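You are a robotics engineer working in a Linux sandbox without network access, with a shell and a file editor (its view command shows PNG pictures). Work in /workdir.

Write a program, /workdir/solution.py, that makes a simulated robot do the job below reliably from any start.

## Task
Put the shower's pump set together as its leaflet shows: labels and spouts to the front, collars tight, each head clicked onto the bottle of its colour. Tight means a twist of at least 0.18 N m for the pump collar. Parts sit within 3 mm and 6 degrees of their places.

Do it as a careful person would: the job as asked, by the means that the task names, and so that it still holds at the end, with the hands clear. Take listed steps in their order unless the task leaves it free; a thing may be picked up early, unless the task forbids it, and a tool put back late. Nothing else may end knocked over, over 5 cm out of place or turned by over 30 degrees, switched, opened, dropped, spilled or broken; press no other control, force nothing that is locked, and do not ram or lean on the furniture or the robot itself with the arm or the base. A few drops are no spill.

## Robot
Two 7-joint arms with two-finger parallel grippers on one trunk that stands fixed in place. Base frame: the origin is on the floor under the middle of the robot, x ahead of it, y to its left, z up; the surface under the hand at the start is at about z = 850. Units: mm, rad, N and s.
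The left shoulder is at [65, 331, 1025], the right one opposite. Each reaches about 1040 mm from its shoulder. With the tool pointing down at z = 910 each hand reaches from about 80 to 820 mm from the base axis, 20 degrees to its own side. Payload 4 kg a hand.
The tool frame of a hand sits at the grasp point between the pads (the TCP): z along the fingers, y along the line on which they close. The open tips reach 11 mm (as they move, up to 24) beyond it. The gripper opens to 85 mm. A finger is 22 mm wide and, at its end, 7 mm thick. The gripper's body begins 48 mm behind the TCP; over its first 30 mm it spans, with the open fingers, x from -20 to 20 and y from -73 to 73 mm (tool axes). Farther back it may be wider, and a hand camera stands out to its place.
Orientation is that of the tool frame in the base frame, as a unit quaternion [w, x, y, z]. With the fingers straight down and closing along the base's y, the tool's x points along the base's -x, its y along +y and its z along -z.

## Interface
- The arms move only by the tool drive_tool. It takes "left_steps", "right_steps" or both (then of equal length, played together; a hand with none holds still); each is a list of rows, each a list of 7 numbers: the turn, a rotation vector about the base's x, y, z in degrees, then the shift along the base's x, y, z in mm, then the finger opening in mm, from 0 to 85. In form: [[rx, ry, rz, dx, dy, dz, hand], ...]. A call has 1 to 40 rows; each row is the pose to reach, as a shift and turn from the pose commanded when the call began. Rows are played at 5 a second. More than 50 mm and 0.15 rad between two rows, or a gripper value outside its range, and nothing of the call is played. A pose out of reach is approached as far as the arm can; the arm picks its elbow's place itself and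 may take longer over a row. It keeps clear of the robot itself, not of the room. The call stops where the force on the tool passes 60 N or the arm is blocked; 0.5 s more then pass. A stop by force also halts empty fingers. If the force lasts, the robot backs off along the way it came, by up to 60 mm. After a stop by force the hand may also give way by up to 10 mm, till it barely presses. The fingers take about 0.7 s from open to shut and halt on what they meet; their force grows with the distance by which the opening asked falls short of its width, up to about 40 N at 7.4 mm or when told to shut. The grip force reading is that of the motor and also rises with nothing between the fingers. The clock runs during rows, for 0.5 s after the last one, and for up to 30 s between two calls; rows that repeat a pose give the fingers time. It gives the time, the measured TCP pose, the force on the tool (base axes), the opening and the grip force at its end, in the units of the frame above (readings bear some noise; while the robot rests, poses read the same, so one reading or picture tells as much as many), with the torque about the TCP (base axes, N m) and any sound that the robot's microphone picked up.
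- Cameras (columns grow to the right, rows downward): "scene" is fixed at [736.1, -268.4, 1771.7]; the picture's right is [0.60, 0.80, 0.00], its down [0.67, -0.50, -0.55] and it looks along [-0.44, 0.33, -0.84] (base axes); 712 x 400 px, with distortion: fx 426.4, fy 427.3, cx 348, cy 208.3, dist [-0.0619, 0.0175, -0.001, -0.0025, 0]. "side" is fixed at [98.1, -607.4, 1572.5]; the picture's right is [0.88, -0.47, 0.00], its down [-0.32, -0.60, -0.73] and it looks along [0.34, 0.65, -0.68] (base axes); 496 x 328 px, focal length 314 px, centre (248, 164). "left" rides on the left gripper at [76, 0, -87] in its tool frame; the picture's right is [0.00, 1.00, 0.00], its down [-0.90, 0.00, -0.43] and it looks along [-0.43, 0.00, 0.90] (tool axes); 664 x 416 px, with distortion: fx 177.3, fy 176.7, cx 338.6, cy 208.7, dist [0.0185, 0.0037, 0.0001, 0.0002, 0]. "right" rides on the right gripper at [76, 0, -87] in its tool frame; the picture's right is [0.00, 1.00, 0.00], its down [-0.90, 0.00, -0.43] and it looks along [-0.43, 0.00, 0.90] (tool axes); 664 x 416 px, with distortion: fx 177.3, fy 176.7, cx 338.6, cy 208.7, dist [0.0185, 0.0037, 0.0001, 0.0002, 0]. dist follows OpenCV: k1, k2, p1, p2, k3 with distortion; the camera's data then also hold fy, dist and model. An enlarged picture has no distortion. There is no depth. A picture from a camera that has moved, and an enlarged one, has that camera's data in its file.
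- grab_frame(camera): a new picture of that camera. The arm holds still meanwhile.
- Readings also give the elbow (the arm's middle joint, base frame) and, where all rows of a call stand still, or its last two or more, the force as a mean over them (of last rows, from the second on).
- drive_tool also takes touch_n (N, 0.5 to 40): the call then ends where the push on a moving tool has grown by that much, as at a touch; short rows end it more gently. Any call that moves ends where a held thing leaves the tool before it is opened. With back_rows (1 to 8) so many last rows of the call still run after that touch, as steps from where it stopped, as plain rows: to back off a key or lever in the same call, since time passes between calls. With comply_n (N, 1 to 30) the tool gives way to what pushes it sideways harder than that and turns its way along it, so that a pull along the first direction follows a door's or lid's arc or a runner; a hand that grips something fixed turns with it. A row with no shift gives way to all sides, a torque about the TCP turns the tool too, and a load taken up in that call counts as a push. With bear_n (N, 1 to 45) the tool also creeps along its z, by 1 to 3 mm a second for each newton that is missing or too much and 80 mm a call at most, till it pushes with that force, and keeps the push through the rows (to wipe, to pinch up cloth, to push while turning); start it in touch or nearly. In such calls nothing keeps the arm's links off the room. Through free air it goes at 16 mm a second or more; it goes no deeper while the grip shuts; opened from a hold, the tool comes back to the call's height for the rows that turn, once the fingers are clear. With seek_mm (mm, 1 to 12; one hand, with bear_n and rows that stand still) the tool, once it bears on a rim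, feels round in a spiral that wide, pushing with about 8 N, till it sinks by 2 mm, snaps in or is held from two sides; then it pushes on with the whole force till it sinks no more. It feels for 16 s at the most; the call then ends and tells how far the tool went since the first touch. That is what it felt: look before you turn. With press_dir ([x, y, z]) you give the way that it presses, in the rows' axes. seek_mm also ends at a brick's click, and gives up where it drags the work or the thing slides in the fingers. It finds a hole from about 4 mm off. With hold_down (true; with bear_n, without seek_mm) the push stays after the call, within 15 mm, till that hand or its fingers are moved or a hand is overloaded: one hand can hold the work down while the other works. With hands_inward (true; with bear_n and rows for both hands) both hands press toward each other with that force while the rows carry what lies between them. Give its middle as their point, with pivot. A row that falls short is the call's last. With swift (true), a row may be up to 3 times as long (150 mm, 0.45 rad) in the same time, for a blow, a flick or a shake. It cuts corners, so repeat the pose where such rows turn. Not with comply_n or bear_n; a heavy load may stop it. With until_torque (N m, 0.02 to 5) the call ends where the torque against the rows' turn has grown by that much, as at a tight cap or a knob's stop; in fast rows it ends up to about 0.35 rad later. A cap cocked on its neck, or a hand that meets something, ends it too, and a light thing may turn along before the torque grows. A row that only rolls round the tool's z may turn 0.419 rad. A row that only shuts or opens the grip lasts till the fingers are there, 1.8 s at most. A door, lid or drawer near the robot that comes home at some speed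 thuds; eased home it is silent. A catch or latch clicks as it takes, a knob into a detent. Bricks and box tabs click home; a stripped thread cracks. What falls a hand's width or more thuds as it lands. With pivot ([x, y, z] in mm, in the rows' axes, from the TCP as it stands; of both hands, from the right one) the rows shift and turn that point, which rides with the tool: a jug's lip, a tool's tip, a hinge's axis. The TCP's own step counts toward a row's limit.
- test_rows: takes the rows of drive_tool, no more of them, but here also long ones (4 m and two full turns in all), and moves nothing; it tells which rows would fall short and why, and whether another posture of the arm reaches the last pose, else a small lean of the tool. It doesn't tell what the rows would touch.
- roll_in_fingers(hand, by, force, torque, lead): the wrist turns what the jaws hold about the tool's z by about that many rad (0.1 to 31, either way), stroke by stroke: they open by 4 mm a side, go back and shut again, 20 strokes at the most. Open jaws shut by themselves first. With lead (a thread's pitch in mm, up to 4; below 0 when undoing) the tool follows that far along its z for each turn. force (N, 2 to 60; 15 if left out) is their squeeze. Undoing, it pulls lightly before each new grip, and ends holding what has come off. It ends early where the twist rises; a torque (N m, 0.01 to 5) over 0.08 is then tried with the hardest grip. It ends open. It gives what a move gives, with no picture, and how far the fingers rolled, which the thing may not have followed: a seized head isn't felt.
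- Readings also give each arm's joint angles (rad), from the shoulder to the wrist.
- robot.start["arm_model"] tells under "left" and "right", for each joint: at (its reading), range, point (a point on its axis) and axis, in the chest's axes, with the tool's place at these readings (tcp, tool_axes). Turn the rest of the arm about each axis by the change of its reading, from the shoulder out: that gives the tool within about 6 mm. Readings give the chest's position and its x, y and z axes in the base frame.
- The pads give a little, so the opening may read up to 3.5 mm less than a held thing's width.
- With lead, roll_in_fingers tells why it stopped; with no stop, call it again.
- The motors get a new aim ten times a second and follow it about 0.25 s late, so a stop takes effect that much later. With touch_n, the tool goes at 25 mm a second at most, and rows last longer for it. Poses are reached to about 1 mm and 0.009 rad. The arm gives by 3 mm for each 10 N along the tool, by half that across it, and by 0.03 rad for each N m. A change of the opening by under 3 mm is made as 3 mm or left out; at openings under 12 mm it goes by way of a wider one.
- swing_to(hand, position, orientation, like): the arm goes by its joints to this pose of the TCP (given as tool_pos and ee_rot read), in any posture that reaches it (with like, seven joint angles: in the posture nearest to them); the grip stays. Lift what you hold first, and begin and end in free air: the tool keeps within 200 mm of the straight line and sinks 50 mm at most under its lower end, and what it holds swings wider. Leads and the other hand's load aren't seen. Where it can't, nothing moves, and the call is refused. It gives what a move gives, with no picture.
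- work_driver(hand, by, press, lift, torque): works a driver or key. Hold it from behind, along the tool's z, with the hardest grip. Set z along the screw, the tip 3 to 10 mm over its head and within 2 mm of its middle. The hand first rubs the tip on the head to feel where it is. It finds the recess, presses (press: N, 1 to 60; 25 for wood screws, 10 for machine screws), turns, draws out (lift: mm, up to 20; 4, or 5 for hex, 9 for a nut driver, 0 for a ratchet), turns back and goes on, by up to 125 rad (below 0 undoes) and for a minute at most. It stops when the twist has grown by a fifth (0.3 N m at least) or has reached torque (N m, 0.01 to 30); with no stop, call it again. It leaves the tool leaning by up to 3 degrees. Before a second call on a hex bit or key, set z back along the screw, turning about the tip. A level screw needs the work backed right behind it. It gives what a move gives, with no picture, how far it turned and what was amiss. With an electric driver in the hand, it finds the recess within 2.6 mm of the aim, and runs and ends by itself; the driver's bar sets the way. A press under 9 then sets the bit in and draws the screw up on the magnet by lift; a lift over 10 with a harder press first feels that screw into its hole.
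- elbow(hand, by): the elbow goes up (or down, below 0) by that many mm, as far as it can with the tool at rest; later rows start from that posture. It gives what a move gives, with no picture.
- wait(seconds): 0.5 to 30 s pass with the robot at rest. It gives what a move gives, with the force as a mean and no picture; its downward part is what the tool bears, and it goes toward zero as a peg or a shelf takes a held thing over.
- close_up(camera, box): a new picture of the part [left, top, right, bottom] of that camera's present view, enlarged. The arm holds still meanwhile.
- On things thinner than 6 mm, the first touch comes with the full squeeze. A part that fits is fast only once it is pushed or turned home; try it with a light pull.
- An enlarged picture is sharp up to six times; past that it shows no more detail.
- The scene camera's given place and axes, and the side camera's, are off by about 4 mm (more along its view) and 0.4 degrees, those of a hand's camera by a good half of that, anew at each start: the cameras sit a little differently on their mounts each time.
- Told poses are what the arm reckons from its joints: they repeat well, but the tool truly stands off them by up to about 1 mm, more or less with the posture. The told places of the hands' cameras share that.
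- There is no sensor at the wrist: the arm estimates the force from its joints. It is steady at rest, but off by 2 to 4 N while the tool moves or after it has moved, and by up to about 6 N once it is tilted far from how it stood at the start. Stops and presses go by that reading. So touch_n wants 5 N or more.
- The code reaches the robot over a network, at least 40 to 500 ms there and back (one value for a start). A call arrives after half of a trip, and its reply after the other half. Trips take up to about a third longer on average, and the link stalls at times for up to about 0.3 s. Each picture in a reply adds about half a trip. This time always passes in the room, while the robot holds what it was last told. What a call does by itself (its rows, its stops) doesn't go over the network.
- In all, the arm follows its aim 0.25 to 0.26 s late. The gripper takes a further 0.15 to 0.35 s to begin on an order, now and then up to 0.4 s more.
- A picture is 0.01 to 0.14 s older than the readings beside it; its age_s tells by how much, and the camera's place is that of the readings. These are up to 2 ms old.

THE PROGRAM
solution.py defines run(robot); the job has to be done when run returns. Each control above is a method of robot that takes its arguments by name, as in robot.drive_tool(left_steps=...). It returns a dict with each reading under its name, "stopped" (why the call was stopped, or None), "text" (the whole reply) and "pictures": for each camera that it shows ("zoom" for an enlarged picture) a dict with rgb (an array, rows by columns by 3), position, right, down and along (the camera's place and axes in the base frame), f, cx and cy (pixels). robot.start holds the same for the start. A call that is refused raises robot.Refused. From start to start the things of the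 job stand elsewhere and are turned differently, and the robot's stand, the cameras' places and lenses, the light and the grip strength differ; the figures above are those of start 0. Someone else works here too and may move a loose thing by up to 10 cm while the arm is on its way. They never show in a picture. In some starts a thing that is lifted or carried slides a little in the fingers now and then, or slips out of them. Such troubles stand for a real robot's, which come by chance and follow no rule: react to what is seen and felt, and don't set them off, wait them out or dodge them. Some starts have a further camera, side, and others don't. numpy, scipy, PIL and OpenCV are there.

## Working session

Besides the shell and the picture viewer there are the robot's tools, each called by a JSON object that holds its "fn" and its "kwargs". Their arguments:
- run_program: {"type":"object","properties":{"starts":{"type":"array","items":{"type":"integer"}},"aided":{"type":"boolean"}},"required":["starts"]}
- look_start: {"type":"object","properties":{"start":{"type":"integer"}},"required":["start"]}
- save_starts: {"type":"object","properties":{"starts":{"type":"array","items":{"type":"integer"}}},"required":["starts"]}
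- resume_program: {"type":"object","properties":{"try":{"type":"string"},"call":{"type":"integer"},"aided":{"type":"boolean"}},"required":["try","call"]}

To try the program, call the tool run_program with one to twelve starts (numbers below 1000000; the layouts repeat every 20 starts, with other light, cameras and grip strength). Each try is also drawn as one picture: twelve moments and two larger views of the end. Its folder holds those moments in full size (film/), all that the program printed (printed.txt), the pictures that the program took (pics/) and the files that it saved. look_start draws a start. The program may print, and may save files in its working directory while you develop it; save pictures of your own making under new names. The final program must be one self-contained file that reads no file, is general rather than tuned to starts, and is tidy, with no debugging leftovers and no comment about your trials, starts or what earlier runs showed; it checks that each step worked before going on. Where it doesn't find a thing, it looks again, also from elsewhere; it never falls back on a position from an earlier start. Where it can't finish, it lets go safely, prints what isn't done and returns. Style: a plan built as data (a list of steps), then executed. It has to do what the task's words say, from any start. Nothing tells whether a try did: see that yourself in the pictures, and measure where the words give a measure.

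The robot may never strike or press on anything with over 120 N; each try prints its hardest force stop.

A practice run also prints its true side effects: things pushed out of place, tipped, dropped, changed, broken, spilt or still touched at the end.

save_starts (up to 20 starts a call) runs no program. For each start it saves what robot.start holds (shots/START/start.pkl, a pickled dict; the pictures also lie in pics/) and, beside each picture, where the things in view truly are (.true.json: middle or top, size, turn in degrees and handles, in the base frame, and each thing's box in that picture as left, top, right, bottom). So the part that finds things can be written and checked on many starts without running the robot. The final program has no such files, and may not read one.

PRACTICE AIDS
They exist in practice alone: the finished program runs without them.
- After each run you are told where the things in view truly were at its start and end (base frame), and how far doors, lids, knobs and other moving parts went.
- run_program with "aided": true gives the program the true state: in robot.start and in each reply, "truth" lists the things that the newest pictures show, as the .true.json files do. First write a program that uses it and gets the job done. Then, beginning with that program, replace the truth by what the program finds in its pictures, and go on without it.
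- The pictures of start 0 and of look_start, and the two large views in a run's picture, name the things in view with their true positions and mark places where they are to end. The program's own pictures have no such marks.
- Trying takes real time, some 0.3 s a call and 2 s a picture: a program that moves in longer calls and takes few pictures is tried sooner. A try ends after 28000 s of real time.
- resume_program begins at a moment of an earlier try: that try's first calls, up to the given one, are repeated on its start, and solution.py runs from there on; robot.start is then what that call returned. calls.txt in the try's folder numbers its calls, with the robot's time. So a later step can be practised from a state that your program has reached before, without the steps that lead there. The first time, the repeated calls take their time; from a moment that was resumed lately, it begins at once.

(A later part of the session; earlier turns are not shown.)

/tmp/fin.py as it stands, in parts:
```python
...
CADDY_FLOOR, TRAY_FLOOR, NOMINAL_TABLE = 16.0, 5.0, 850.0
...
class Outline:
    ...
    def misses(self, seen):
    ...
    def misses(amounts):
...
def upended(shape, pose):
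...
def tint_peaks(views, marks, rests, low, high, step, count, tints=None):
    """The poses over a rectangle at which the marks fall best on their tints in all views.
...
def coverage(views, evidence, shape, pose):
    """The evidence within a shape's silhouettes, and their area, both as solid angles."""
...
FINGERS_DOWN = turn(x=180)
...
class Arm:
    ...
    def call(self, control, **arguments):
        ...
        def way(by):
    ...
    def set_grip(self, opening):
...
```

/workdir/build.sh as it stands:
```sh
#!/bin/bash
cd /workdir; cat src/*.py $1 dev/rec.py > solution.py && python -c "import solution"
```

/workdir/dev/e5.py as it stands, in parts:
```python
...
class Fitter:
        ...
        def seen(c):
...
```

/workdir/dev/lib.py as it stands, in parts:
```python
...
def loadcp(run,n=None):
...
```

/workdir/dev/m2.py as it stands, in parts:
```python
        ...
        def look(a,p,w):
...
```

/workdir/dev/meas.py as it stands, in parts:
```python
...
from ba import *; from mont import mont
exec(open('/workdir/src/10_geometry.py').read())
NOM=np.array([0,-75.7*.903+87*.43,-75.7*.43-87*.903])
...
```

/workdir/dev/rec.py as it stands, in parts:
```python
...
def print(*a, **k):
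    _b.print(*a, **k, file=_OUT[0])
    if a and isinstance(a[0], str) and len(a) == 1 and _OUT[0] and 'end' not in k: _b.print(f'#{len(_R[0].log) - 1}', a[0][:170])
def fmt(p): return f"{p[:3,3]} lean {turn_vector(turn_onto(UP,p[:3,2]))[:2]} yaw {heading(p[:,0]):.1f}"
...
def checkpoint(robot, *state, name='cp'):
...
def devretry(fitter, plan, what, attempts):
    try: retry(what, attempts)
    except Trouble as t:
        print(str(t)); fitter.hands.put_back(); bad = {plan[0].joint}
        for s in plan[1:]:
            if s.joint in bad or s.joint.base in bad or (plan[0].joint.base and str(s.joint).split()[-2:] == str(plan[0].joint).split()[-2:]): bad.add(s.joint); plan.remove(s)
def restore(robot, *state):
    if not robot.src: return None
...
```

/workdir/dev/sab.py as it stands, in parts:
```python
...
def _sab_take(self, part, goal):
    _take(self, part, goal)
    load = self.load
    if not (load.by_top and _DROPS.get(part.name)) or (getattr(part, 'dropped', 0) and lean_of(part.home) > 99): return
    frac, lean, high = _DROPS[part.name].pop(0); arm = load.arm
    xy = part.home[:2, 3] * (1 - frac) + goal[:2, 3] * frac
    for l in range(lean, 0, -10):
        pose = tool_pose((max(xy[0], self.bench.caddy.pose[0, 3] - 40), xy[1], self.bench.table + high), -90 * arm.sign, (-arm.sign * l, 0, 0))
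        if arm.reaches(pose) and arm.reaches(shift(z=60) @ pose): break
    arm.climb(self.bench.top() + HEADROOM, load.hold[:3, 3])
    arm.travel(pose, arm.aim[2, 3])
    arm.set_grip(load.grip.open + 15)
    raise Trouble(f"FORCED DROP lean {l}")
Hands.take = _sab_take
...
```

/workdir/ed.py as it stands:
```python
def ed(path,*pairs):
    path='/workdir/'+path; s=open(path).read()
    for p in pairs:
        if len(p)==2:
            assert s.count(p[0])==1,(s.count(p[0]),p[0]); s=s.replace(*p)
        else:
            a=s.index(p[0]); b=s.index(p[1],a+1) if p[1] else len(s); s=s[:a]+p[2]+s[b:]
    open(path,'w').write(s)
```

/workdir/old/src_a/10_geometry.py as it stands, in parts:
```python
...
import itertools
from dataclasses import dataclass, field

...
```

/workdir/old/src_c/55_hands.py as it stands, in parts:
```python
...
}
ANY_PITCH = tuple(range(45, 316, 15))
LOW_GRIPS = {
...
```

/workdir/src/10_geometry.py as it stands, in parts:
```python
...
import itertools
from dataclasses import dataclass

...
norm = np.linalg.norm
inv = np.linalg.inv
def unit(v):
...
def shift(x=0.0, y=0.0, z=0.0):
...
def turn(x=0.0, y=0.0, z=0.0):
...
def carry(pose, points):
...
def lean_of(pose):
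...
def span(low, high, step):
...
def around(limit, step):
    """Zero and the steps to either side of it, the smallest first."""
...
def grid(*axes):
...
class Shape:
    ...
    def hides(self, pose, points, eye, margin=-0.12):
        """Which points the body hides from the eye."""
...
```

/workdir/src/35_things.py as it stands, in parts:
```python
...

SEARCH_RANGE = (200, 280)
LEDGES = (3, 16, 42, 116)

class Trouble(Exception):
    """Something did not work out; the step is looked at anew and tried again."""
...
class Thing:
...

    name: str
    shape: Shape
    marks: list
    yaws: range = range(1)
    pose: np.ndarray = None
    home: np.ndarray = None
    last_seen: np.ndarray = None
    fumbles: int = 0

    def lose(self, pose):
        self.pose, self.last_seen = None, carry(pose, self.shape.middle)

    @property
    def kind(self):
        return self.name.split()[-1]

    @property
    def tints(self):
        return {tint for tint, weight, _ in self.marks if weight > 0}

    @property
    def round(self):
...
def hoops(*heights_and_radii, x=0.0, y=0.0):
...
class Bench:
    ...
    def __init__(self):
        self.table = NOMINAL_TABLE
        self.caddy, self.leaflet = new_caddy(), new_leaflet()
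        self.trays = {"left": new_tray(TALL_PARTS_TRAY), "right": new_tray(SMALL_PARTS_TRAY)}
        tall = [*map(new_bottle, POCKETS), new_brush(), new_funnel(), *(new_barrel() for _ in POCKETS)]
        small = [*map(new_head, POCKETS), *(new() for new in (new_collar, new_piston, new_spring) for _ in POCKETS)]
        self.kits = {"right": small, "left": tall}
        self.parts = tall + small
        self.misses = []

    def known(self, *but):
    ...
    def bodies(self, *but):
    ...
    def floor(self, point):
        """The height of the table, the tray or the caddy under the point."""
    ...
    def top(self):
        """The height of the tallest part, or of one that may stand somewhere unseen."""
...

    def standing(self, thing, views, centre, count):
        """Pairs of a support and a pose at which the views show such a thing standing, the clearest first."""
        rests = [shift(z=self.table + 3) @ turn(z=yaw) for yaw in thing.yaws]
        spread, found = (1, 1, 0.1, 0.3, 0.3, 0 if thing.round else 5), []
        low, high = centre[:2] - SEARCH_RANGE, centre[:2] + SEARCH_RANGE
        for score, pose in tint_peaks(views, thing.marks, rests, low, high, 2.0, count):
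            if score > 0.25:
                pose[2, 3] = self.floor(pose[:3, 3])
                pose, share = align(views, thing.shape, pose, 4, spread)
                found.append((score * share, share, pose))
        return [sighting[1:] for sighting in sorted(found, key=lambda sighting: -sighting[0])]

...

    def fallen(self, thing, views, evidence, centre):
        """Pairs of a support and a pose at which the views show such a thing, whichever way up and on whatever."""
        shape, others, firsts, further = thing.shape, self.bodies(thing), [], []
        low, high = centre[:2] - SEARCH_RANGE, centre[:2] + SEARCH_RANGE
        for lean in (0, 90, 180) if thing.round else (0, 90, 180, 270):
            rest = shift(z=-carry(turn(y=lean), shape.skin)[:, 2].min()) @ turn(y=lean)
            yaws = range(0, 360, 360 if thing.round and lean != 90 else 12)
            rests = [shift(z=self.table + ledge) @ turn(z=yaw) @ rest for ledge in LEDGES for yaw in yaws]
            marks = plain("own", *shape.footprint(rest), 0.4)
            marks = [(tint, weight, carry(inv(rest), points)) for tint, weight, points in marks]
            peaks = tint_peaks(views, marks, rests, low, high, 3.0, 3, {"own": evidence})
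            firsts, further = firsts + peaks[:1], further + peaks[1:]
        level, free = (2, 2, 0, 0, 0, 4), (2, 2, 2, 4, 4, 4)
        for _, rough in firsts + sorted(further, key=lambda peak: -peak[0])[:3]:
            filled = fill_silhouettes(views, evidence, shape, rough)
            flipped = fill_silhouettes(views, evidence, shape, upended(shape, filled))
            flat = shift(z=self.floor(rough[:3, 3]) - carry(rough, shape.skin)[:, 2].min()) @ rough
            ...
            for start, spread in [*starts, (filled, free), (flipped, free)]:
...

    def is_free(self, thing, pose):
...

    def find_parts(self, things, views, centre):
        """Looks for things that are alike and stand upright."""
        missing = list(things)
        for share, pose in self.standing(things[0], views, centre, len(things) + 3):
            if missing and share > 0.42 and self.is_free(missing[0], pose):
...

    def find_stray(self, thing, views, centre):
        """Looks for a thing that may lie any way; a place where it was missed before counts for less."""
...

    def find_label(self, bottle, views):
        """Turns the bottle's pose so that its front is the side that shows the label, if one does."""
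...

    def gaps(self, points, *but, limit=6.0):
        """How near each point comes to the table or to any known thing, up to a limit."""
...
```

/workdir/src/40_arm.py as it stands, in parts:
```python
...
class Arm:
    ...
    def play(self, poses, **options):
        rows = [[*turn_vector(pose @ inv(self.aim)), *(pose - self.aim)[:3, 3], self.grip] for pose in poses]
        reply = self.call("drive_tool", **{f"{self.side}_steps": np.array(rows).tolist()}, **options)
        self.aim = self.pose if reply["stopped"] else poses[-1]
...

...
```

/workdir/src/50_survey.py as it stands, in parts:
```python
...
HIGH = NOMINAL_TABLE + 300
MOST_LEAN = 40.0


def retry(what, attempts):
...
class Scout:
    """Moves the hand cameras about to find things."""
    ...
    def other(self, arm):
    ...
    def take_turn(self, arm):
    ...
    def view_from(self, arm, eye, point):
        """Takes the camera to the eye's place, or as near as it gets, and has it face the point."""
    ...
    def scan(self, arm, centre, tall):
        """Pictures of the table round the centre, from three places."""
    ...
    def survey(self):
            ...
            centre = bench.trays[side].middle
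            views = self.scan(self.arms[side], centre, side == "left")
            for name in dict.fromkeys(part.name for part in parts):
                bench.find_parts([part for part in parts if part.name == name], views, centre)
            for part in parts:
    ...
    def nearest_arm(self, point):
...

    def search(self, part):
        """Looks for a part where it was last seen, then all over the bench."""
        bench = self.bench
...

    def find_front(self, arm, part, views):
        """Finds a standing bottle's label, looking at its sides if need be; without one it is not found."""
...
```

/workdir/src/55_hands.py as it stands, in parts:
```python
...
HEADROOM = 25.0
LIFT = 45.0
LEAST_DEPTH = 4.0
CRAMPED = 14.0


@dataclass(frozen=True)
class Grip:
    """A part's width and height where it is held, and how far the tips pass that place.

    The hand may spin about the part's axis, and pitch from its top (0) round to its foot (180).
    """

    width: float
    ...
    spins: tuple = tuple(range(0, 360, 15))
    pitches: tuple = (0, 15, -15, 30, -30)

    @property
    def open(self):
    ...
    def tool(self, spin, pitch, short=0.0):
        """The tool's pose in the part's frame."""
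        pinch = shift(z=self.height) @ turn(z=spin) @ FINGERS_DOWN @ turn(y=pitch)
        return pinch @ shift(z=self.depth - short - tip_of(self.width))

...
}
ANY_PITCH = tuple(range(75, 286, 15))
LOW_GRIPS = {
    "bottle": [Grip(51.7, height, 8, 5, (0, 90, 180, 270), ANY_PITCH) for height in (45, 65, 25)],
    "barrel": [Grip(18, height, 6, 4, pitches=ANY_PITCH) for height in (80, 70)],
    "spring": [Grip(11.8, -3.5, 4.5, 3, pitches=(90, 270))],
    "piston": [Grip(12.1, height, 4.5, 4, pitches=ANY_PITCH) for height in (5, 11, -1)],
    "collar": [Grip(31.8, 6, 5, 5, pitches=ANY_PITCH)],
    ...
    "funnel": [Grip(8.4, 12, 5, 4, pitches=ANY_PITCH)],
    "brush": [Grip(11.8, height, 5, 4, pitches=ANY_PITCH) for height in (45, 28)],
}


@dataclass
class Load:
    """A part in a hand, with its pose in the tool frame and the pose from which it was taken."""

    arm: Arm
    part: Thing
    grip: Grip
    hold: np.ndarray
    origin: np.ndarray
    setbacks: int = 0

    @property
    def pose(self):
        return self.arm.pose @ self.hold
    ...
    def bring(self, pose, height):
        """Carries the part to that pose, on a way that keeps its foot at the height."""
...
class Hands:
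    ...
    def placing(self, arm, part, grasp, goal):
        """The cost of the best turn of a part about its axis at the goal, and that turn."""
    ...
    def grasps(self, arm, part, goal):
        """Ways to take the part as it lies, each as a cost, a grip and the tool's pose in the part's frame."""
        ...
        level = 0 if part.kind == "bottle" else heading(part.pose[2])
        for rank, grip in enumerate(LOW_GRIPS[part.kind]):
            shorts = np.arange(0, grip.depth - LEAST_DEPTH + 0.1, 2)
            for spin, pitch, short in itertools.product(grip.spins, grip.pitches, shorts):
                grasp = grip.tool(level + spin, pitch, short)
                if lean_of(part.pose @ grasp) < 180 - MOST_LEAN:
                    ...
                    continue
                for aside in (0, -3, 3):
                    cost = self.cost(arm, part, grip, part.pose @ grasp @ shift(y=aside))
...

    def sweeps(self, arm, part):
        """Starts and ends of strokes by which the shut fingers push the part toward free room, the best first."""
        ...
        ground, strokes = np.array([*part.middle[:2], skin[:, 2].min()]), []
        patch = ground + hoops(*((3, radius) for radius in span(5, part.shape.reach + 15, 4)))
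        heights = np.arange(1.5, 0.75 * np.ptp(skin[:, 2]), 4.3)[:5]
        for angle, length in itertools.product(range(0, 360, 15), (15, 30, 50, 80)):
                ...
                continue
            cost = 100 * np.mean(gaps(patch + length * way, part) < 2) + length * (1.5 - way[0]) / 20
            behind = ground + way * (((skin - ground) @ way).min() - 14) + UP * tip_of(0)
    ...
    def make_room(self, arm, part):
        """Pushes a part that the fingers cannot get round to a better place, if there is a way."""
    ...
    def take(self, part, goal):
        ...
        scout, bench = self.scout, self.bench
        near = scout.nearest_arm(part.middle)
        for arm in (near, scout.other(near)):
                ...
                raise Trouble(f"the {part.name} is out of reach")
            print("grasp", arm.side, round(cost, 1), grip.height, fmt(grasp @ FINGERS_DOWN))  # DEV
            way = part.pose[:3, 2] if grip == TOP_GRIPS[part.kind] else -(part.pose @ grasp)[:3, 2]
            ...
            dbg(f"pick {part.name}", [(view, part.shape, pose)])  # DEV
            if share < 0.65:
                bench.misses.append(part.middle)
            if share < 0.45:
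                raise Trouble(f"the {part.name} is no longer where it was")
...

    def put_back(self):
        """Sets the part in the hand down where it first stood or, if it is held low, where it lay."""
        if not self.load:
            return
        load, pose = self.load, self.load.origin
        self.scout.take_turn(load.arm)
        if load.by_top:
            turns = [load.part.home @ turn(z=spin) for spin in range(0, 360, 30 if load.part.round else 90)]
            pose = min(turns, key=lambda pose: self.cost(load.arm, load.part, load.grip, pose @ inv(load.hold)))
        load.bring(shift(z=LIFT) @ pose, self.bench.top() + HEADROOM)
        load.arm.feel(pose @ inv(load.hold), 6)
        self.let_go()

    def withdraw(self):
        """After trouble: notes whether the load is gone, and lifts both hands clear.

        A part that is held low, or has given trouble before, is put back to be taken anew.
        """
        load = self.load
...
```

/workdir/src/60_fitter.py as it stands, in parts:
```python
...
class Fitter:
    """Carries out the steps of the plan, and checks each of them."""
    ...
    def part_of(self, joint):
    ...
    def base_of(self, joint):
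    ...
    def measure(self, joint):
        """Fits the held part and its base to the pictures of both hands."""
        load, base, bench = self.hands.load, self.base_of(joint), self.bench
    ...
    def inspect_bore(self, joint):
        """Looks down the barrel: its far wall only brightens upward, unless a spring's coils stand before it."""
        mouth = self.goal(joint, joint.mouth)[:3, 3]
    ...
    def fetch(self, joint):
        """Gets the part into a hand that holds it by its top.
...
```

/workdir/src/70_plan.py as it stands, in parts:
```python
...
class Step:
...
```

```bash
cd /workdir && python - <<'E'
from ed import ed
ed('src/35_things.py',
("SEARCH_RANGE = (200, 280)\n",""),
('''    def standing(self, thing, views, centre, count):''','''    def standing(self, thing, views, area, count):'''),
('''        low, high = centre[:2] - SEARCH_RANGE, centre[:2] + SEARCH_RANGE
        for score, pose in tint_peaks(views, thing.marks, rests, low, high, 2.0, count):
            if score > 0.25:''','''        for score, pose in tint_peaks(views, thing.marks, rests, *area, 2.0, count):
            if score > 0.25:'''),
("def fallen(self, thing, views, evidence, centre):","def fallen(self, thing, views, evidence, area):"),
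('''        low, high = centre[:2] - SEARCH_RANGE, centre[:2] + SEARCH_RANGE
        for lean in''','''        for lean in'''),
("rests, low, high, 3.0, 3,","rests, *area, 3.0, 3,"),
('''    def find_parts(self, things, views, centre):''','''    def find_parts(self, things, views, area):'''),
("self.standing(things[0], views, centre,","self.standing(things[0], views, area,"),
("    def find_stray(","    def find_label(",'''    def sightings(self, thing, views, centre, reach):
        """Pairs of a merit and a pose at which the views show a thing that may lie any way, the best first."""
        area, found = (centre[:2] - reach, centre[:2] + reach), []
        evidence = [self.evidence(thing, view, centre) for view in views]
        for share, pose in [*self.standing(thing, views, area, 6), *self.fallen(thing, views, evidence, area)]:
            if thing.kind == "spring" and lean_of(pose) > 90:
                pose = upended(thing.shape, pose)
            if self.is_free(thing, pose):
                slanted = 3 < lean_of(pose) % 90 < 87
                found.append((share + 0.5 * np.divide(*coverage(views, evidence, thing.shape, pose)) - 0.04 * slanted, pose))
        return sorted(found, key=lambda sighting: -sighting[0])

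'''),
("    def gaps(self",'''    def crowding(self, part, point):
        """The share of the floor round the point that other things take up, as far as a hand at the part needs it."""
        patch = hoops(*((self.floor(point) + 3, radius) for radius in span(5, part.shape.reach + 20, 4)))
        return np.mean(self.gaps(patch + (*point[:2], 0), part) < 2)

    def gaps(self'''))
ed('src/50_survey.py',
("MOST_LEAN = 40.0\n","MOST_LEAN = 40.0\nSEARCH_RANGE = np.array([200, 280])\n"),
("if part.name == name], views, centre)","if part.name == name], views, area)"),
('''            views = self.scan(self.arms[side], centre, side == "left")
''','''            views = self.scan(self.arms[side], centre, side == "left")
            area = centre[:2] - SEARCH_RANGE, centre[:2] + SEARCH_RANGE
'''),
("    def search(self","    def find_front(",'''    def examine(self, part, place):
        """Looks closely for the part at a place, from above and from sides on which nothing hides it."""
        bench, arm, views = self.bench, self.nearest_arm(place), []
        above = np.array([*place[:2], max(bench.table + 310, place[2] + 250)])
        eyes = [above + 120 * turn(z=angle)[:3, 0] for angle in range(0, 360, 30)]
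        eyes = [eye for eye in eyes if not any(shape.hides(pose, place[None], eye) for shape, pose in bench.bodies())]
        self.take_turn(arm)
        for eye in [above, *eyes[:: 1 + len(eyes) // 4]]:
            self.view_from(arm, eye, place)
            views.append(arm.look(place, 4 * part.shape.reach))
        checkpoint(arm.robot, self, part, place, len(views), name="ex")  # DEV
        for merit, pose in bench.sightings(part, views, place, part.shape.reach + 15)[:1]:
            print("EXAM", part.name, fmt(pose), round(merit, 2))  # DEV
            if merit > 0.7:
                part.pose = pose
        self.find_front(arm, part, views)

    def search(self, part):
        """Looks for a part where it was last seen, then all over the bench.

        A place that has been examined in vain counts for less from then on.
        """
        bench = self.bench
        tall = part in bench.kits["left"]
        own, far = (bench.trays[side].middle for side in ("left", "right")[:: 1 if tall else -1])
        centres = [own + (-70, 0, 0), bench.caddy.middle, own + (0, np.sign(own[1] - far[1]) * 150, 0), far]
        for centre in centres if part.last_seen is None else [part.last_seen, *centres]:
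            views = self.scan(self.nearest_arm(centre), centre, tall)
            checkpoint(self.arms["left"].robot, self, part, centre, name="se")  # DEV
            sightings, examined = bench.sightings(part, views, centre, SEARCH_RANGE), []
            for merit, pose in sightings:
                place = carry(pose, part.shape.middle)
                merit -= 0.1 * sum(norm(place - miss) < 12 for miss in part.misses)
                if merit > 0.5 and len(examined) < 2 and all(norm(place - other) > 20 for other in examined):
                    print("SEEN", part.name, fmt(pose), round(merit, 2))  # DEV
                    self.examine(part, place)
                    if part.pose is not None:
                        print("FOUND", part.name, fmt(part.pose))  # DEV
                        return
                    examined.append(place)
            part.misses += examined
        raise Trouble(f"the {part.name} was not found")

'''))
ed('src/35_things.py',("    fumbles: int = 0\n","    fumbles: int = 0\n    misses: list = field(default_factory=list)\n"),("        self.misses = []\n",""))
ed('src/10_geometry.py',("import dataclass","import dataclass, field"))
ed('src/55_hands.py',
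("CRAMPED = 14.0\n","CRAMPED = 14.0\nHOPELESS = 48.0\n"),
('''round to its foot (180).
''','''round to its foot (180).
    An endwise grip shuts along the axis.
'''),
('''    pitches: tuple = (0, 15, -15, 30, -30)
''','''    pitches: tuple = (0, 15, -15, 30, -30)
    endwise: bool = False
'''),
("        return pinch @ shift(z=self.depth","        return pinch @ turn(z=90 * self.endwise) @ shift(z=self.depth"),
('''for height in (45, 28)],
}
''','''for height in (45, 28)],
}
# Grips that serve only to lift a part out of a cramped place.
SHIFTING_GRIPS = {
    "bottle": [],
    "barrel": [Grip(18, 94, 6, 4, pitches=ANY_PITCH)],
    "spring": [
        *(Grip(11.8, height, 4.5, 3, pitches=ANY_PITCH) for height in (11, 4, 18, 25)),
        *(Grip(21.8, 10.9, depth, 3, pitches=(90, 270), endwise=True) for depth in (4, 1)),
    ],
    "piston": [Grip(44, 22, depth, 4, pitches=(90, 270), endwise=True) for depth in (3.5, 1)],
    "collar": [Grip(21, 10.5, 12, 5, pitches=(90, 270), endwise=True)],
    "head": [Grip(18, 9, 8, 5, pitches=(90, 270), endwise=True)],
    "funnel": [Grip(40.7, 51, 7, 4, pitches=ANY_PITCH)],
    "brush": [Grip(20.2, 88, 7, 4, pitches=ANY_PITCH)],
}
'''),
("ANY_PITCH = tuple(range(75, 286, 15))","ANY_PITCH = tuple(range(45, 316, 15))"),
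("        for rank, grip in enumerate(LOW_GRIPS","                grasp = grip.tool(level",'''        for rank, grip in [*enumerate(LOW_GRIPS[part.kind]), *((4, grip) for grip in SHIFTING_GRIPS[part.kind])]:
            shorts = np.arange(0, max(0, grip.depth - LEAST_DEPTH) + 0.1, 2)
            for spin, pitch, short in itertools.product(grip.spins, grip.pitches, shorts):
'''),
("                for aside in (0, -3, 3):","    def sweeps",'''                for aside in grid(around(8 * grip.endwise, 4), around(3, 3)):
                    cost = self.cost(arm, part, grip, part.pose @ grasp @ shift(*aside))
                    yield cost + rank + short + abs(aside) @ (0.2, 0.5), grip, grasp @ shift(*aside)

'''),
("        patch = ground + hoops(*((3, radius) for radius in span(5, part.shape.reach + 15, 4)))\n",""),
("100 * np.mean(gaps(patch + length * way, part) < 2)","100 * self.bench.crowding(part, ground + length * way)"),
("        near = scout.nearest_arm(part.middle)","            print(\"grasp\"",'''        near, ways = scout.nearest_arm(part.middle), [(np.inf, None, None, None)]
        for arm in (near, scout.other(near)):
            if min(way[0] for way in ways) > CRAMPED:
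                ways += [(*way, arm) for way in self.grasps(arm, part, goal)]
        cost, grip, grasp, arm = min(ways, key=lambda way: way[0])
        if lean_of(part.pose) >= MOST_LEAN and cost + 5 * part.fumbles > CRAMPED:
            self.make_room(near, part)
        try:
            if cost > HOPELESS:
                raise Trouble(f"the fingers cannot get at the {part.name}")
'''),
('''            if share < 0.65:
                bench.misses.append(part.middle)
''',''),
("    def put_back(self","        load.bring(shift(z=LIFT) @ pose",'''    def put_back(self):
        """Sets the part in the hand down where it first stood or, if it is not held by its top, on a free spot."""
        if not self.load:
            return
        load, part, bench = self.load, self.load.part, self.bench
        self.scout.take_turn(load.arm)
        if load.by_top:
            places = [(0, part.home @ turn(z=spin)) for spin in range(0, 360, 30 if part.round else 90)]
        else:
            ground = (*carry(load.origin, part.shape.middle)[:2], carry(load.origin, part.shape.skin)[:, 2].min())
            spots = grid(around(90, 30), around(90, 30), [TRAY_FLOOR])
            places = [
                (100 * bench.crowding(part, spot) + norm(spot - ground) / 50, shift(*(spot - ground)) @ load.origin)
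                for tray in bench.trays.values()
                for spot in carry(tray.pose, spots)
            ]
        _, pose = min(places, key=lambda p: p[0] + self.cost(load.arm, part, load.grip, p[1] @ inv(load.hold)))
'''),
("load.bring(shift(z=LIFT) @ pose, self.bench.top()","load.bring(shift(z=LIFT) @ pose, bench.top()"))
E
cat > dev/trial.py <<'E'

# dev: drop trials
_QUIET = True
_mk = make_plan
def make_plan():
    plan = _mk(); J = {str(s.joint): s.joint for s in plan}; out = []
    spec = __import__('json').load(open('/workdir/dev/trials.json'))
    for s in plan:
        n = spec.get(str(s.joint), 0)
        if s.action == 'insert': out += [Step('trial', s.joint)] * n + [Step('tidy', s.joint)] * (n > 0 and not str(s.joint).startswith(('the barrel', 'the green bottle', 'the blue bottle')))
        if s.joint.part.split()[-1] in ('bottle', 'barrel'): out.append(s)
    return out
_RNG = []
def _truth(robot, part, point):
    for e in robot.log[::-1]:
        if e[2].get('truth'):
            T = e[2]['truth']; T = T['things'] if isinstance(T, dict) else T
            T = [t for t in T if part.kind in t['name'].split()[-1] and 'centre' in t]
            return min(T, key=lambda t: norm(np.array(t['centre']) - point), default=None)
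def _trial(self, joint):
    part, hands, robot = self.part_of(joint), self.hands, self.scout.arms['left'].robot
    if not _RNG: _RNG.append(np.random.default_rng(int(robot.start['pictures']['left']['rgb'].sum())))
    if part.pose is None and not hands.load: self.scout.search(part)
    self.fetch(joint); load = hands.load; arm = load.arm; high = self.bench.top() + HEADROOM
    _, spin = hands.placing(arm, part, inv(load.hold), self.goal(joint, joint.release))
    goal = self.goal(joint) @ turn(z=spin); goal[2, 3] = high
    if getattr(part, 'dropped', 0):
        load.bring(goal, high); mid = carry(load.pose, part.shape.middle); arm.look(mid, 200); t = _truth(robot, part, mid)
        print('RESULT', part.name, 'calls', len(robot.log) - part.dropped, t and (np.array(t['centre']) - mid, t['tilt'])); part.dropped = 0
        return
    frac = _RNG[0].uniform(0.1, 0.92); way = goal[:3, 3] - part.home[:3, 3]; way[2] = 0
    at = shift(*(-(1 - frac) * way)) @ goal
    load.bring(shift(*(-70 * unit(way))) @ at, high)
    rows = [[0, 0, 0, *(35 * k * unit(way)), arm.grip if k < 2 else load.grip.width + 8] for k in (1, 2, 3, 3, 3)]
    arm.call('drive_tool', **{f'{arm.side}_steps': np.array(rows, float).tolist()}); arm.aim = arm.pose; arm.set_grip(load.grip.open)
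    part.dropped = len(robot.log); print('DROP', part.name, round(frac, 2), fmt(load.pose))
    raise Trouble('FORCED DROP')
def _tidy(self, joint):
    load = self.hands.load; self.hands.put_back()
    if load and load.by_top: load.part.pose = load.part.home
Fitter.trial, Fitter.tidy = _trial, _tidy
_exam = Scout.examine
def _examine(self, part, place):
    _exam(self, part, place); t = _truth(self.arms['left'].robot, part, place)
    print('TRUTH', t and (np.array(t['centre']), t['tilt']), 'err', t and part.pose is not None and (part.middle - t['centre'], round(lean_of(part.pose))))
Scout.examine = _examine
E
cat > dev/trials.json <<'E'
{"the blue bottle":1,"the barrel of the blue bottle":1,"the spring of the green bottle":3,"the piston of the green bottle":2,"the collar of the green bottle":2,"the green head of the green bottle":2,"the brush":1,"the funnel":1}
E
python - <<'E'
from ed import ed
ed('dev/rec.py',("and 'end' not in k:","and 'end' not in k and '_QUIET' not in globals():"),
("        print(str(t)); fitter.hands.put_back(); bad = {plan[0].joint}\n","        print(str(t)); fitter.hands.put_back(); bad = {plan[0].joint}\n        if '_QUIET' in globals():\n            plan[1:] = [s for s in plan[1:] if s.joint not in bad]; return\n"))
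E
grep -n "base_of\|chosen\[" src/60_fitter.py | head -3; ./build.sh dev/trial.py
```

```text
26:            self.chosen[joint] = min(free, key=lambda part: part.pose is None)
27:        return self.chosen[joint]
29:    def base_of(self, joint):
```

```bash
cd /workdir && python - <<'E'
from ed import ed
ed('src/50_survey.py',
("            sightings, examined =","        raise Trouble(f\"the {part.name} was not found",'''            sightings = bench.sightings(part, views, centre, SEARCH_RANGE)
            places = [(merit, carry(pose, part.shape.middle)) for merit, pose in sightings]
            for _ in range(2):
                merit, place = max(places, key=lambda seen: seen[0] - part.doubt(seen[1]), default=(0, centre))
                if merit - part.doubt(place) < 0.5:
                    break
                print("SEEN", part.name, place, round(merit, 2))  # DEV
                self.examine(part, place)
                if part.pose is not None:
                    print("FOUND", part.name, fmt(part.pose))  # DEV
                    return
                part.misses.append(place)
                places = [seen for seen in places if norm(seen[1] - place) > 20]
'''),
('''then all over the bench.

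        A place that has been examined in vain counts for less from then on.
        """''','''then all over the bench."""'''))
ed('src/35_things.py',('''    @property
    def kind(self):''','''    def doubt(self, place):
        """How much less a sighting counts at a place that has been examined in vain before."""
        return 0.1 * sum(norm(place - miss) < 12 for miss in self.misses)

    @property
    def kind(self):'''))
ed('dev/trial.py',("high = self.bench.top() + HEADROOM\n","high = self.bench.top() + HEADROOM + 30 * (part.kind in ('collar', 'head', 'brush', 'funnel'))\n"),
("Fitter.trial, Fitter.tidy","Fitter.base_of = lambda s, j: s.bench.caddy if not j.base else s.base_of(j.base) if j.base.part == 'collar' else s.chosen[j.base]\nFitter.trial, Fitter.tidy"))
E
cat > dev/g3.py <<'E'
from lib import *
for run,n,poses in (('039_start61',217,[((338.16,-16.71,871.77),(61.41,22.66)),((356.77,-65.44,856.5),(58.72,68.21)),((363.86,-56.18,856.5),(52.89,72.82))]),('039_start47',227,[((245.76,-191.31,860.64),(11.66,-83)),((258.13,-217.97,860.69),(25.04,-82.43)),((226.91,-234.25,860.59),(-42.67,75.64))])):
    sc,ft,plan=loadcp('/workdir/runs/'+run,n); j=plan[0].joint; part=ft.part_of(j); goal=ft.goal(j,j.release)
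    for p,l in poses:
        part.pose=shift(*p)@turn(*l); t=time.time(); W=list(ft.hands.grasps(sc.arms['right'],part,goal)); c,g,G=min(W,key=lambda w:w[0])
        print(len(W),round(time.time()-t,1),round(c,1),g.width,g.height,g.depth,fmt(part.pose@G@FINGERS_DOWN))
E
cd dev && python g3.py; cd .. && ./build.sh dev/trial.py
```

```text
834 1.8 13.2 21.8 10.9 1 [339.28 -19.74 898.16] lean [-23.03  -8.5 ] yaw -159.7
834 1.3 13.1 21.8 10.9 1 [362.17 -80.47 878.13] lean [ 22.74 -19.57] yaw 49.3
834 1.6 43.0 11.8 25 4.5 [388.15 -73.82 875.24] lean [ 8.82 12.14] yaw -36.0
906 0.8 33.7 11.8 11 4.5 [ 237.   -192.54  881.11] lean [-0.86  6.12] yaw 8.0
882 0.9 9.8 21.8 10.9 1 [ 246.86 -213.03  884.04] lean [-1.12  3.68] yaw -73.1
882 0.6 13.7 21.8 10.9 1 [ 228.88 -224.11  882.62] lean [-24.74 -17.24] yaw 117.6
```

{"fn": "run_program", "kwargs": {"starts": [101,103,105,107,110,114,117,119], "aided": true}}

```text
start 101: the program ran to its end; ended at 901 s after 324 calls; force stops 0; side effects: none; picture: runs/040_start101/film.png
truly, at the start (base frame, mm): shower caddy base middle [370.0, 72.0, 872.0], turned -90.0 degrees; pump barrel middle [351.0, 249.0, 910.0], turned -90.0 degrees; pump spring middle [235.0, -147.0, 866.0], turned 173.0 degrees; pump piston middle [217.0, -202.0, 872.0], turned -136.0 degrees; empty shampoo bottle middle [432.0, 340.0, 912.0], turned -90.0 degrees; pump barrel middle [350.0, 311.0, 910.0], turned -90.0 degrees; pump spring middle [320.0, -243.0, 866.0], turned 66.0 degrees; pump piston middle [270.0, -328.0, 877.0], turned 138.0 degrees; empty conditioner bottle middle [432.0, 426.0, 912.0], turned -90.0 degrees; pump barrel middle [351.0, 375.0, 910.0], turned -90.0 degrees; pump spring middle [430.0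, -399.0, 861.0], turned -158.0 degrees; pump piston middle [318.0, -347.0, 877.0], turned 26.0 degrees; empty body wash bottle middle [415.0, 255.0, 912.0], turned -164.0 degrees; refill funnel middle [237.0, 147.0, 878.0], turned -36.0 degrees; bottle brush middle [272.0, 360.0, 908.0], turned -90.0 degrees; pump collar middle [364.0, -170.0, 865.0], turned -90.0 degrees
truly, at the end (base frame, mm): shower caddy base middle [370.0, 72.0, 872.0], turned -90.0 degrees; pump barrel middle [394.0, 72.0, 929.0], turned -87.0 degrees; pump spring middle [235.0, -147.0, 866.0], turned 173.0 degrees; pump piston middle [217.0, -202.0, 872.0], turned -136.0 degrees; empty shampoo bottle middle [393.0, 149.0, 925.0], turned -90.0 degrees; pump barrel middle [350.0, 311.0, 910.0], turned -90.0 degrees; pump spring middle [320.0, -243.0, 866.0], turned 66.0 degrees; pump piston middle [270.0, -328.0, 877.0], turned 138.0 degrees; empty conditioner bottle middle [394.0, 72.0, 925.0], turned -91.0 degrees; pump barrel middle [392.0, 149.0, 929.0], turned -92.0 degrees; pump spring middle [430.0, -399.0, 861.0], turned -158.0 degrees; pump piston middle [318.0, -347.0, 877.0], turned 26.0 degrees; empty body wash bottle middle [457.0, 116.0, 876.0], turned 89.0 degrees; refill funnel middle [237.0, 147.0, 878.0], turned -36.0 degrees; bottle brush middle [272.0, 360.0, 908.0], turned -90.0 degrees; pump collar middle [364.0, -170.0, 865.0], turned -90.0 degrees
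^^
  File "solution.py", line 1941, in fetch
    part, hands, goal = self.part_of(joint), self.hands, self.goal(joint, joint.release)
                                                         ~~~~~~~~~^^^^^^^^^^^^^^^^^^^^^^
  File "solution.py", line 1778, in goal
    x, y, _ = carry(base.pose, (*joint.seat[:2], base.height))
              ~~~~~^^^^^^^^^^^^^^^^^^^^^^^^^^^^^^^^^^^^^^^^^^^
  File "solution.py", line 65, in carry
    return np.asarray(points, float) @ pose[:3, :3].T + pose[:3, 3]
                                       ~~~~^^^^^^^^
TypeError: 'NoneType' object is not subscriptable

start 103: the program ran to its end; ended at 1643 s after 706 calls; force stops 0; side effects: pump spring is still touched; picture: runs/040_start103/film.png
truly, at the start (base frame, mm): shower caddy base middle [447.0, 134.0, 872.0], turned -18.0 degrees; pump barrel middle [450.0, 299.0, 910.0], turned -90.0 degrees; pump spring middle [319.0, -79.0, 861.0], turned 146.0 degrees; pump piston middle [374.0, -208.0, 877.0], turned -23.0 degrees; empty shampoo bottle middle [532.0, 390.0, 912.0], turned -90.0 degrees; pump barrel middle [450.0, 361.0, 910.0], turned -90.0 degrees; pump spring middle [585.0, -182.0, 861.0], turned 23.0 degrees; pump piston middle [401.0, -70.0, 872.0], turned -150.0 degrees; empty conditioner bottle middle [532.0, 476.0, 912.0], turned -90.0 degrees; pump barrel middle [451.0, 425.0, 910.0], turned -90.0 degrees; pump spring middle [389.0, -291.0, 866.0], turned 51.0 degrees; pump piston middle [469.0, -311.0, 877.0], turned 33.0 degrees; empty body wash bottle middle [532.0, 304.0, 912.0], turned -90.0 degrees; refill funnel middle [320.0, 370.0, 878.0], turned -114.0 degrees; bottle brush middle [372.0, 410.0, 908.0], turned -90.0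 degrees; pump collar middle [464.0, -120.0, 865.0], turned -90.0 degrees
truly, at the end (base frame, mm): shower caddy base middle [447.0, 134.0, 872.0], turned -18.0 degrees; pump barrel middle [527.0, 132.0, 929.0], turned -116.0 degrees; pump spring middle [319.0, -79.0, 861.0], turned 146.0 degrees; pump piston middle [374.0, -208.0, 877.0], turned -23.0 degrees; empty shampoo bottle middle [382.0, 179.0, 925.0], turned -18.0 degrees; pump barrel middle [383.0, 179.0, 929.0], turned -90.0 degrees; pump spring middle [585.0, -182.0, 861.0], turned 23.0 degrees; pump piston middle [401.0, -70.0, 872.0], turned -150.0 degrees; empty conditioner bottle middle [453.0, 156.0, 925.0], turned -18.0 degrees; pump barrel middle [453.0, 156.0, 929.0], turned -89.0 degrees; pump spring middle [411.0, -143.0, 970.0], turned 161.0 degrees; pump piston middle [469.0, -311.0, 877.0], turned 33.0 degrees; empty body wash bottle middle [527.0, 132.0, 925.0], turned -18.0 degrees; refill funnel middle [320.0, 370.0, 878.0], turned -114.0 degrees; bottle brush middle [372.0, 410.0, 908.0], turned -90.0 degrees; pump collar middle [464.0, -120.0, 865.0], turned -90.0 degrees

start 105: the program ran to its end; ended at 4569 s after 2001 calls; force stops 0; side effects: none; picture: runs/040_start105/film.png
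truly, at the start (base frame, mm): shower caddy base middle [454.0, 55.0, 872.0], turned -106.0 degrees; pump barrel middle [453.0, 255.0, 910.0], turned -88.0 degrees; pump spring middle [334.0, -310.0, 866.0], turned -126.0 degrees; pump piston middle [419.0, -121.0, 872.0], turned 53.0 degrees; empty shampoo bottle middle [531.0, 349.0, 912.0], turned -88.0 degrees; pump barrel middle [450.0, 319.0, 910.0], turned -88.0 degrees; pump spring middle [376.0, -306.0, 866.0], turned 25.0 degrees; pump piston middle [584.0, -193.0, 872.0], turned -52.0 degrees; empty conditioner bottle middle [528.0, 435.0, 912.0], turned -88.0 degrees; pump barrel middle [449.0, 381.0, 910.0], turned -88.0 degrees; pump spring middle [394.0, -256.0, 866.0], turned -165.0 degrees; pump piston middle [468.0, -396.0, 872.0], turned 176.0 degrees; empty body wash bottle middle [534.0, 263.0, 912.0], turned -88.0 degrees; refill funnel middle [315.0, 68.0, 878.0], turned -31.0 degrees; bottle brush middle [371.0, 363.0, 908.0], turned -88.0 degrees; pump collar middle [464.0, -170.0, 865.0], turned -90.0 degrees
truly, at the end (base frame, mm): shower caddy base middle [454.0, 55.0, 872.0], turned -106.0 degrees; pump barrel middle [457.0, -24.0, 929.0], turned -178.0 degrees; pump spring middle [354.0, -365.0, 866.0], turned -118.0 degrees; pump piston middle [419.0, -120.0, 872.0], turned 179.0 degrees; empty shampoo bottle middle [497.0, 121.0, 925.0], turned -105.0 degrees; pump barrel middle [497.0, 121.0, 929.0], turned -78.0 degrees; pump spring middle [376.0, -306.0, 866.0], turned 25.0 degrees; pump piston middle [584.0, -193.0, 872.0], turned -52.0 degrees; empty conditioner bottle middle [476.0, 49.0, 925.0], turned -106.0 degrees; pump barrel middle [476.0, 49.0, 929.0], turned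 -96.0 degrees; pump spring middle [394.0, -256.0, 866.0], turned -165.0 degrees; pump piston middle [468.0, -396.0, 872.0], turned 176.0 degrees; empty body wash bottle middle [457.0, -25.0, 925.0], turned -106.0 degrees; refill funnel middle [314.0, 67.0, 878.0], turned -12.0 degrees; bottle brush middle [404.0, 18.0, 898.0], turned -162.0 degrees; pump collar middle [474.0, 10.0, 976.0], turned -83.0 degrees

start 107: the program ran to its end; ended at 2410 s after 1046 calls; force stops 0; side effects: none; picture: runs/040_start107/film.png
truly, at the start (base frame, mm): shower caddy base middle [375.0, 54.0, 872.0], turned 56.0 degrees; pump barrel middle [351.0, 249.0, 910.0], turned -90.0 degrees; pump spring middle [301.0, -256.0, 866.0], turned -90.0 degrees; pump piston middle [271.0, -322.0, 877.0], turned 28.0 degrees; empty shampoo bottle middle [432.0, 340.0, 912.0], turned -90.0 degrees; pump barrel middle [350.0, 311.0, 910.0], turned -90.0 degrees; pump spring middle [327.0, -120.0, 861.0], turned 87.0 degrees; pump piston middle [277.0, -388.0, 877.0], turned 143.0 degrees; empty conditioner bottle middle [432.0, 426.0, 912.0], turned -90.0 degrees; pump barrel middle [351.0, 374.0, 910.0], turned -90.0 degrees; pump spring middle [277.0, -226.0, 866.0], turned 129.0 degrees; pump piston middle [292.0, -352.0, 877.0], turned -48.0 degrees; empty body wash bottle middle [432.0, 254.0, 912.0], turned -90.0 degrees; refill funnel middle [206.0, 202.0, 878.0], turned -48.0 degrees; bottle brush middle [272.0, 360.0, 908.0], turned -90.0 degrees; pump collar middle [361.0, -180.0, 865.0], turned -88.0 degrees
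truly, at the end (base frame, mm): shower caddy base middle [375.0, 54.0, 872.0], turned 56.0 degrees; pump barrel middle [228.0, 205.0, 858.0], turned -132.0 degrees; pump spring middle [301.0, -256.0, 866.0], turned -106.0 degrees; pump piston middle [271.0, -322.0, 877.0], turned 28.0 degrees; empty shampoo bottle middle [313.0, 3.0, 925.0], turned 56.0 degrees; pump barrel middle [313.0, 3.0, 929.0], turned -89.0 degrees; pump spring middle [327.0, -120.0, 861.0], turned 87.0 degrees; pump piston middle [277.0, -389.0, 877.0], turned 143.0 degrees; empty conditioner bottle middle [355.0, 67.0, 925.0], turned 56.0 degrees; pump barrel middle [355.0, 66.0, 929.0], turned -95.0 degrees; pump spring middle [277.0, -227.0, 866.0], turned 130.0 degrees; pump piston middle [292.0, -352.0, 877.0], turned -48.0 degrees; empty body wash bottle middle [397.0, 130.0, 925.0], turned 56.0 degrees; refill funnel middle [196.0, 182.0, 863.0], turned -33.0 degrees; bottle brush middle [272.0, 359.0, 908.0], turned -110.0 degrees; pump collar middle [361.0, -180.0, 865.0], turned -87.0 degrees

start 110: the program ran to its end; ended at 2188 s after 956 calls; force stops 0; side effects: none; picture: runs/040_start110/film.png
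truly, at the start (base frame, mm): shower caddy base middle [416.0, -26.0, 872.0], turned 168.0 degrees; pump barrel middle [401.0, 149.0, 910.0], turned -90.0 degrees; pump spring middle [335.0, -295.0, 866.0], turned -72.0 degrees; pump piston middle [333.0, -473.0, 877.0], turned 50.0 degrees; empty shampoo bottle middle [471.0, 225.0, 912.0], turned -109.0 degrees; pump barrel middle [400.0, 212.0, 910.0], turned -90.0 degrees; pump spring middle [288.0, -385.0, 866.0], turned -56.0 degrees; pump piston middle [292.0, -319.0, 877.0], turned 45.0 degrees; empty conditioner bottle middle [482.0, 326.0, 912.0], turned -90.0 degrees; pump barrel middle [401.0, 275.0, 910.0], turned -90.0 degrees; pump spring middle [533.0, -316.0, 861.0], turned -61.0 degrees; pump piston middle [368.0, -436.0, 877.0], turned -141.0 degrees; empty body wash bottle middle [482.0, 154.0, 912.0], turned -90.0 degrees; refill funnel middle [255.0, 184.0, 878.0], turned -23.0 degrees; bottle brush middle [322.0, 260.0, 908.0], turned -90.0 degrees; pump collar middle [414.0, -270.0, 865.0], turned -90.0 degrees
truly, at the end (base frame, mm): shower caddy base middle [416.0, -26.0, 872.0], turned 168.0 degrees; pump barrel middle [411.0, -49.0, 929.0], turned -86.0 degrees; pump spring middle [335.0, -295.0, 866.0], turned -72.0 degrees; pump piston middle [333.0, -473.0, 877.0], turned 50.0 degrees; empty shampoo bottle middle [486.0, -64.0, 925.0], turned 168.0 degrees; pump barrel middle [486.0, -65.0, 929.0], turned -94.0 degrees; pump spring middle [288.0, -385.0, 866.0], turned -56.0 degrees; pump piston middle [292.0, -319.0, 877.0], turned 45.0 degrees; empty conditioner bottle middle [411.0, -49.0, 925.0], turned 168.0 degrees; pump barrel middle [337.0, -34.0, 929.0], turned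 31.0 degrees; pump spring middle [459.0, -301.0, 861.0], turned -3.0 degrees; pump piston middle [377.0, -370.0, 877.0], turned -92.0 degrees; empty body wash bottle middle [337.0, -34.0, 925.0], turned 169.0 degrees; refill funnel middle [356.0, 94.0, 878.0], turned 63.0 degrees; bottle brush middle [322.0, 260.0, 908.0], turned 55.0 degrees; pump collar middle [414.0, -270.0, 865.0], turned -90.0 degrees

start 114: the program ran to its end; ended at 4579 s after 2365 calls; force stops 0; side effects: pump funnel on the floor; picture: runs/040_start114/film.png
truly, at the start (base frame, mm): shower caddy base middle [438.0, -10.0, 872.0], turned -78.0 degrees; pump barrel middle [451.0, 199.0, 910.0], turned -90.0 degrees; pump spring middle [484.0, -431.0, 866.0], turned 147.0 degrees; pump piston middle [371.0, -365.0, 877.0], turned -157.0 degrees; empty shampoo bottle middle [532.0, 290.0, 912.0], turned -90.0 degrees; pump barrel middle [450.0, 262.0, 910.0], turned -90.0 degrees; pump spring middle [529.0, -172.0, 861.0], turned -113.0 degrees; pump piston middle [584.0, -191.0, 872.0], turned 126.0 degrees; empty conditioner bottle middle [532.0, 376.0, 912.0], turned -90.0 degrees; pump barrel middle [451.0, 324.0, 910.0], turned -90.0 degrees; pump spring middle [406.0, -408.0, 866.0], turned 14.0 degrees; pump piston middle [495.0, -398.0, 877.0], turned 136.0 degrees; empty body wash bottle middle [532.0, 204.0, 912.0], turned -90.0 degrees; refill funnel middle [317.0, 234.0, 878.0], turned 170.0 degrees; bottle brush middle [372.0, 310.0, 908.0], turned -90.0 degrees; pump collar middle [464.0, -220.0, 865.0], turned -90.0 degrees
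truly, at the end (base frame, mm): shower caddy base middle [438.0, -10.0, 872.0], turned -78.0 degrees; pump barrel middle [477.0, -80.0, 929.0], turned -111.0 degrees; pump spring middle [484.0, -431.0, 866.0], turned 147.0 degrees; pump piston middle [233.0, -4.0, 51.0], turned 169.0 degrees; empty shampoo bottle middle [444.0, 70.0, 925.0], turned -78.0 degrees; pump barrel middle [444.0, 70.0, 929.0], turned -94.0 degrees; pump spring middle [531.0, -172.0, 861.0], turned -116.0 degrees; pump piston middle [584.0, -191.0, 872.0], turned 126.0 degrees; empty conditioner bottle middle [461.0, -4.0, 925.0], turned -78.0 degrees; pump barrel middle [461.0, -5.0, 929.0], turned -87.0 degrees; pump spring middle [554.0, 21.0, 67.0], turned -101.0 degrees; pump piston middle [495.0, -398.0, 877.0], turned 136.0 degrees; empty body wash bottle middle [477.0, -79.0, 925.0], turned -78.0 degrees; refill funnel middle [224.0, 610.0, 13.0], turned 58.0 degrees; bottle brush middle [372.0, 311.0, 908.0], turned 82.0 degrees; pump collar middle [457.0, -43.0, 907.0], turned 171.0 degrees

start 117: the program ran to its end; ended at 2657 s after 1158 calls; force stops 0; side effects: pump piston is still touched; picture: runs/040_start117/film.png
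truly, at the start (base frame, mm): shower caddy base middle [532.0, 123.0, 872.0], turned 92.0 degrees; pump barrel middle [450.0, 299.0, 910.0], turned -90.0 degrees; pump spring middle [368.0, -252.0, 866.0], turned 83.0 degrees; pump piston middle [443.0, -314.0, 877.0], turned -47.0 degrees; empty shampoo bottle middle [532.0, 390.0, 912.0], turned -90.0 degrees; pump barrel middle [450.0, 361.0, 910.0], turned -90.0 degrees; pump spring middle [373.0, -90.0, 866.0], turned 24.0 degrees; pump piston middle [334.0, -288.0, 877.0], turned -123.0 degrees; empty conditioner bottle middle [532.0, 476.0, 912.0], turned -90.0 degrees; pump barrel middle [451.0, 425.0, 910.0], turned -90.0 degrees; pump spring middle [492.0, -298.0, 866.0], turned 178.0 degrees; pump piston middle [581.0, -340.0, 872.0], turned -118.0 degrees; empty body wash bottle middle [540.0, 318.0, 912.0], turned -173.0 degrees; refill funnel middle [366.0, 173.0, 878.0], turned 98.0 degrees; bottle brush middle [372.0, 410.0, 908.0], turned -90.0 degrees; pump collar middle [477.0, -114.0, 865.0], turned 81.0 degrees
truly, at the end (base frame, mm): shower caddy base middle [528.0, 124.0, 872.0], turned 93.0 degrees; pump barrel middle [501.0, 200.0, 929.0], turned -142.0 degrees; pump spring middle [456.0, 50.0, 856.0], turned 95.0 degrees; pump piston middle [442.0, -314.0, 934.0], turned -115.0 degrees; empty shampoo bottle middle [507.0, 47.0, 925.0], turned 93.0 degrees; pump barrel middle [508.0, 48.0, 929.0], turned -38.0 degrees; pump spring middle [373.0, -90.0, 866.0], turned 24.0 degrees; pump piston middle [334.0, -288.0, 877.0], turned -123.0 degrees; empty conditioner bottle middle [504.0, 122.0, 925.0], turned 93.0 degrees; pump barrel middle [504.0, 122.0, 929.0], turned -87.0 degrees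; pump spring middle [492.0, -298.0, 866.0], turned 178.0 degrees; pump piston middle [581.0, -340.0, 872.0], turned -118.0 degrees; empty body wash bottle middle [501.0, 200.0, 925.0], turned 93.0 degrees; refill funnel middle [366.0, 173.0, 878.0], turned 98.0 degrees; bottle brush middle [372.0, 410.0, 908.0], turned -90.0 degrees; pump collar middle [477.0, -114.0, 865.0], turned 81.0 degrees

start 119: the program ran to its end; ended at 3029 s after 1313 calls; force stops 0; side effects: pump funnel is still touched; picture: runs/040_start119/film.png
truly, at the start (base frame, mm): shower caddy base middle [327.0, 61.0, 872.0], turned 9.0 degrees; pump barrel middle [351.0, 199.0, 910.0], turned -90.0 degrees; pump spring middle [275.0, -297.0, 866.0], turned 46.0 degrees; pump piston middle [380.0, -387.0, 877.0], turned 27.0 degrees; empty shampoo bottle middle [414.0, 278.0, 912.0], turned 109.0 degrees; pump barrel middle [350.0, 261.0, 910.0], turned -90.0 degrees; pump spring middle [234.0, -172.0, 861.0], turned -178.0 degrees; pump piston middle [216.0, -291.0, 872.0], turned 161.0 degrees; empty conditioner bottle middle [432.0, 376.0, 912.0], turned -90.0 degrees; pump barrel middle [351.0, 324.0, 910.0], turned -90.0 degrees; pump spring middle [465.0, -215.0, 866.0], turned -159.0 degrees; pump piston middle [319.0, -297.0, 877.0], turned 147.0 degrees; empty body wash bottle middle [432.0, 204.0, 912.0], turned -90.0 degrees; refill funnel middle [285.0, 195.0, 883.0], turned 8.0 degrees; bottle brush middle [272.0, 310.0, 908.0], turned -90.0 degrees; pump collar middle [364.0, -220.0, 865.0], turned -90.0 degrees
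truly, at the end (base frame, mm): shower caddy base middle [327.0, 61.0, 872.0], turned 9.0 degrees; pump barrel middle [323.0, 84.0, 929.0], turned -89.0 degrees; pump spring middle [290.0, -368.0, 861.0], turned -164.0 degrees; pump piston middle [380.0, -387.0, 877.0], turned 27.0 degrees; empty shampoo bottle middle [248.0, 72.0, 925.0], turned 9.0 degrees; pump barrel middle [248.0, 72.0, 929.0], turned -87.0 degrees; pump spring middle [234.0, -172.0, 861.0], turned -178.0 degrees; pump piston middle [216.0, -291.0, 872.0], turned 161.0 degrees; empty conditioner bottle middle [323.0, 84.0, 925.0], turned 9.0 degrees; pump barrel middle [398.0, 96.0, 929.0], turned -51.0 degrees; pump spring middle [465.0, -215.0, 866.0], turned -159.0 degrees; pump piston middle [322.0, -191.0, 877.0], turned 11.0 degrees; empty body wash bottle middle [398.0, 96.0, 925.0], turned 9.0 degrees; refill funnel middle [83.0, 253.0, 753.0], turned 83.0 degrees; bottle brush middle [339.0, 237.0, 864.0], turned -117.0 degrees; pump collar middle [313.0, 37.0, 884.0], turned -164.0 degrees
```

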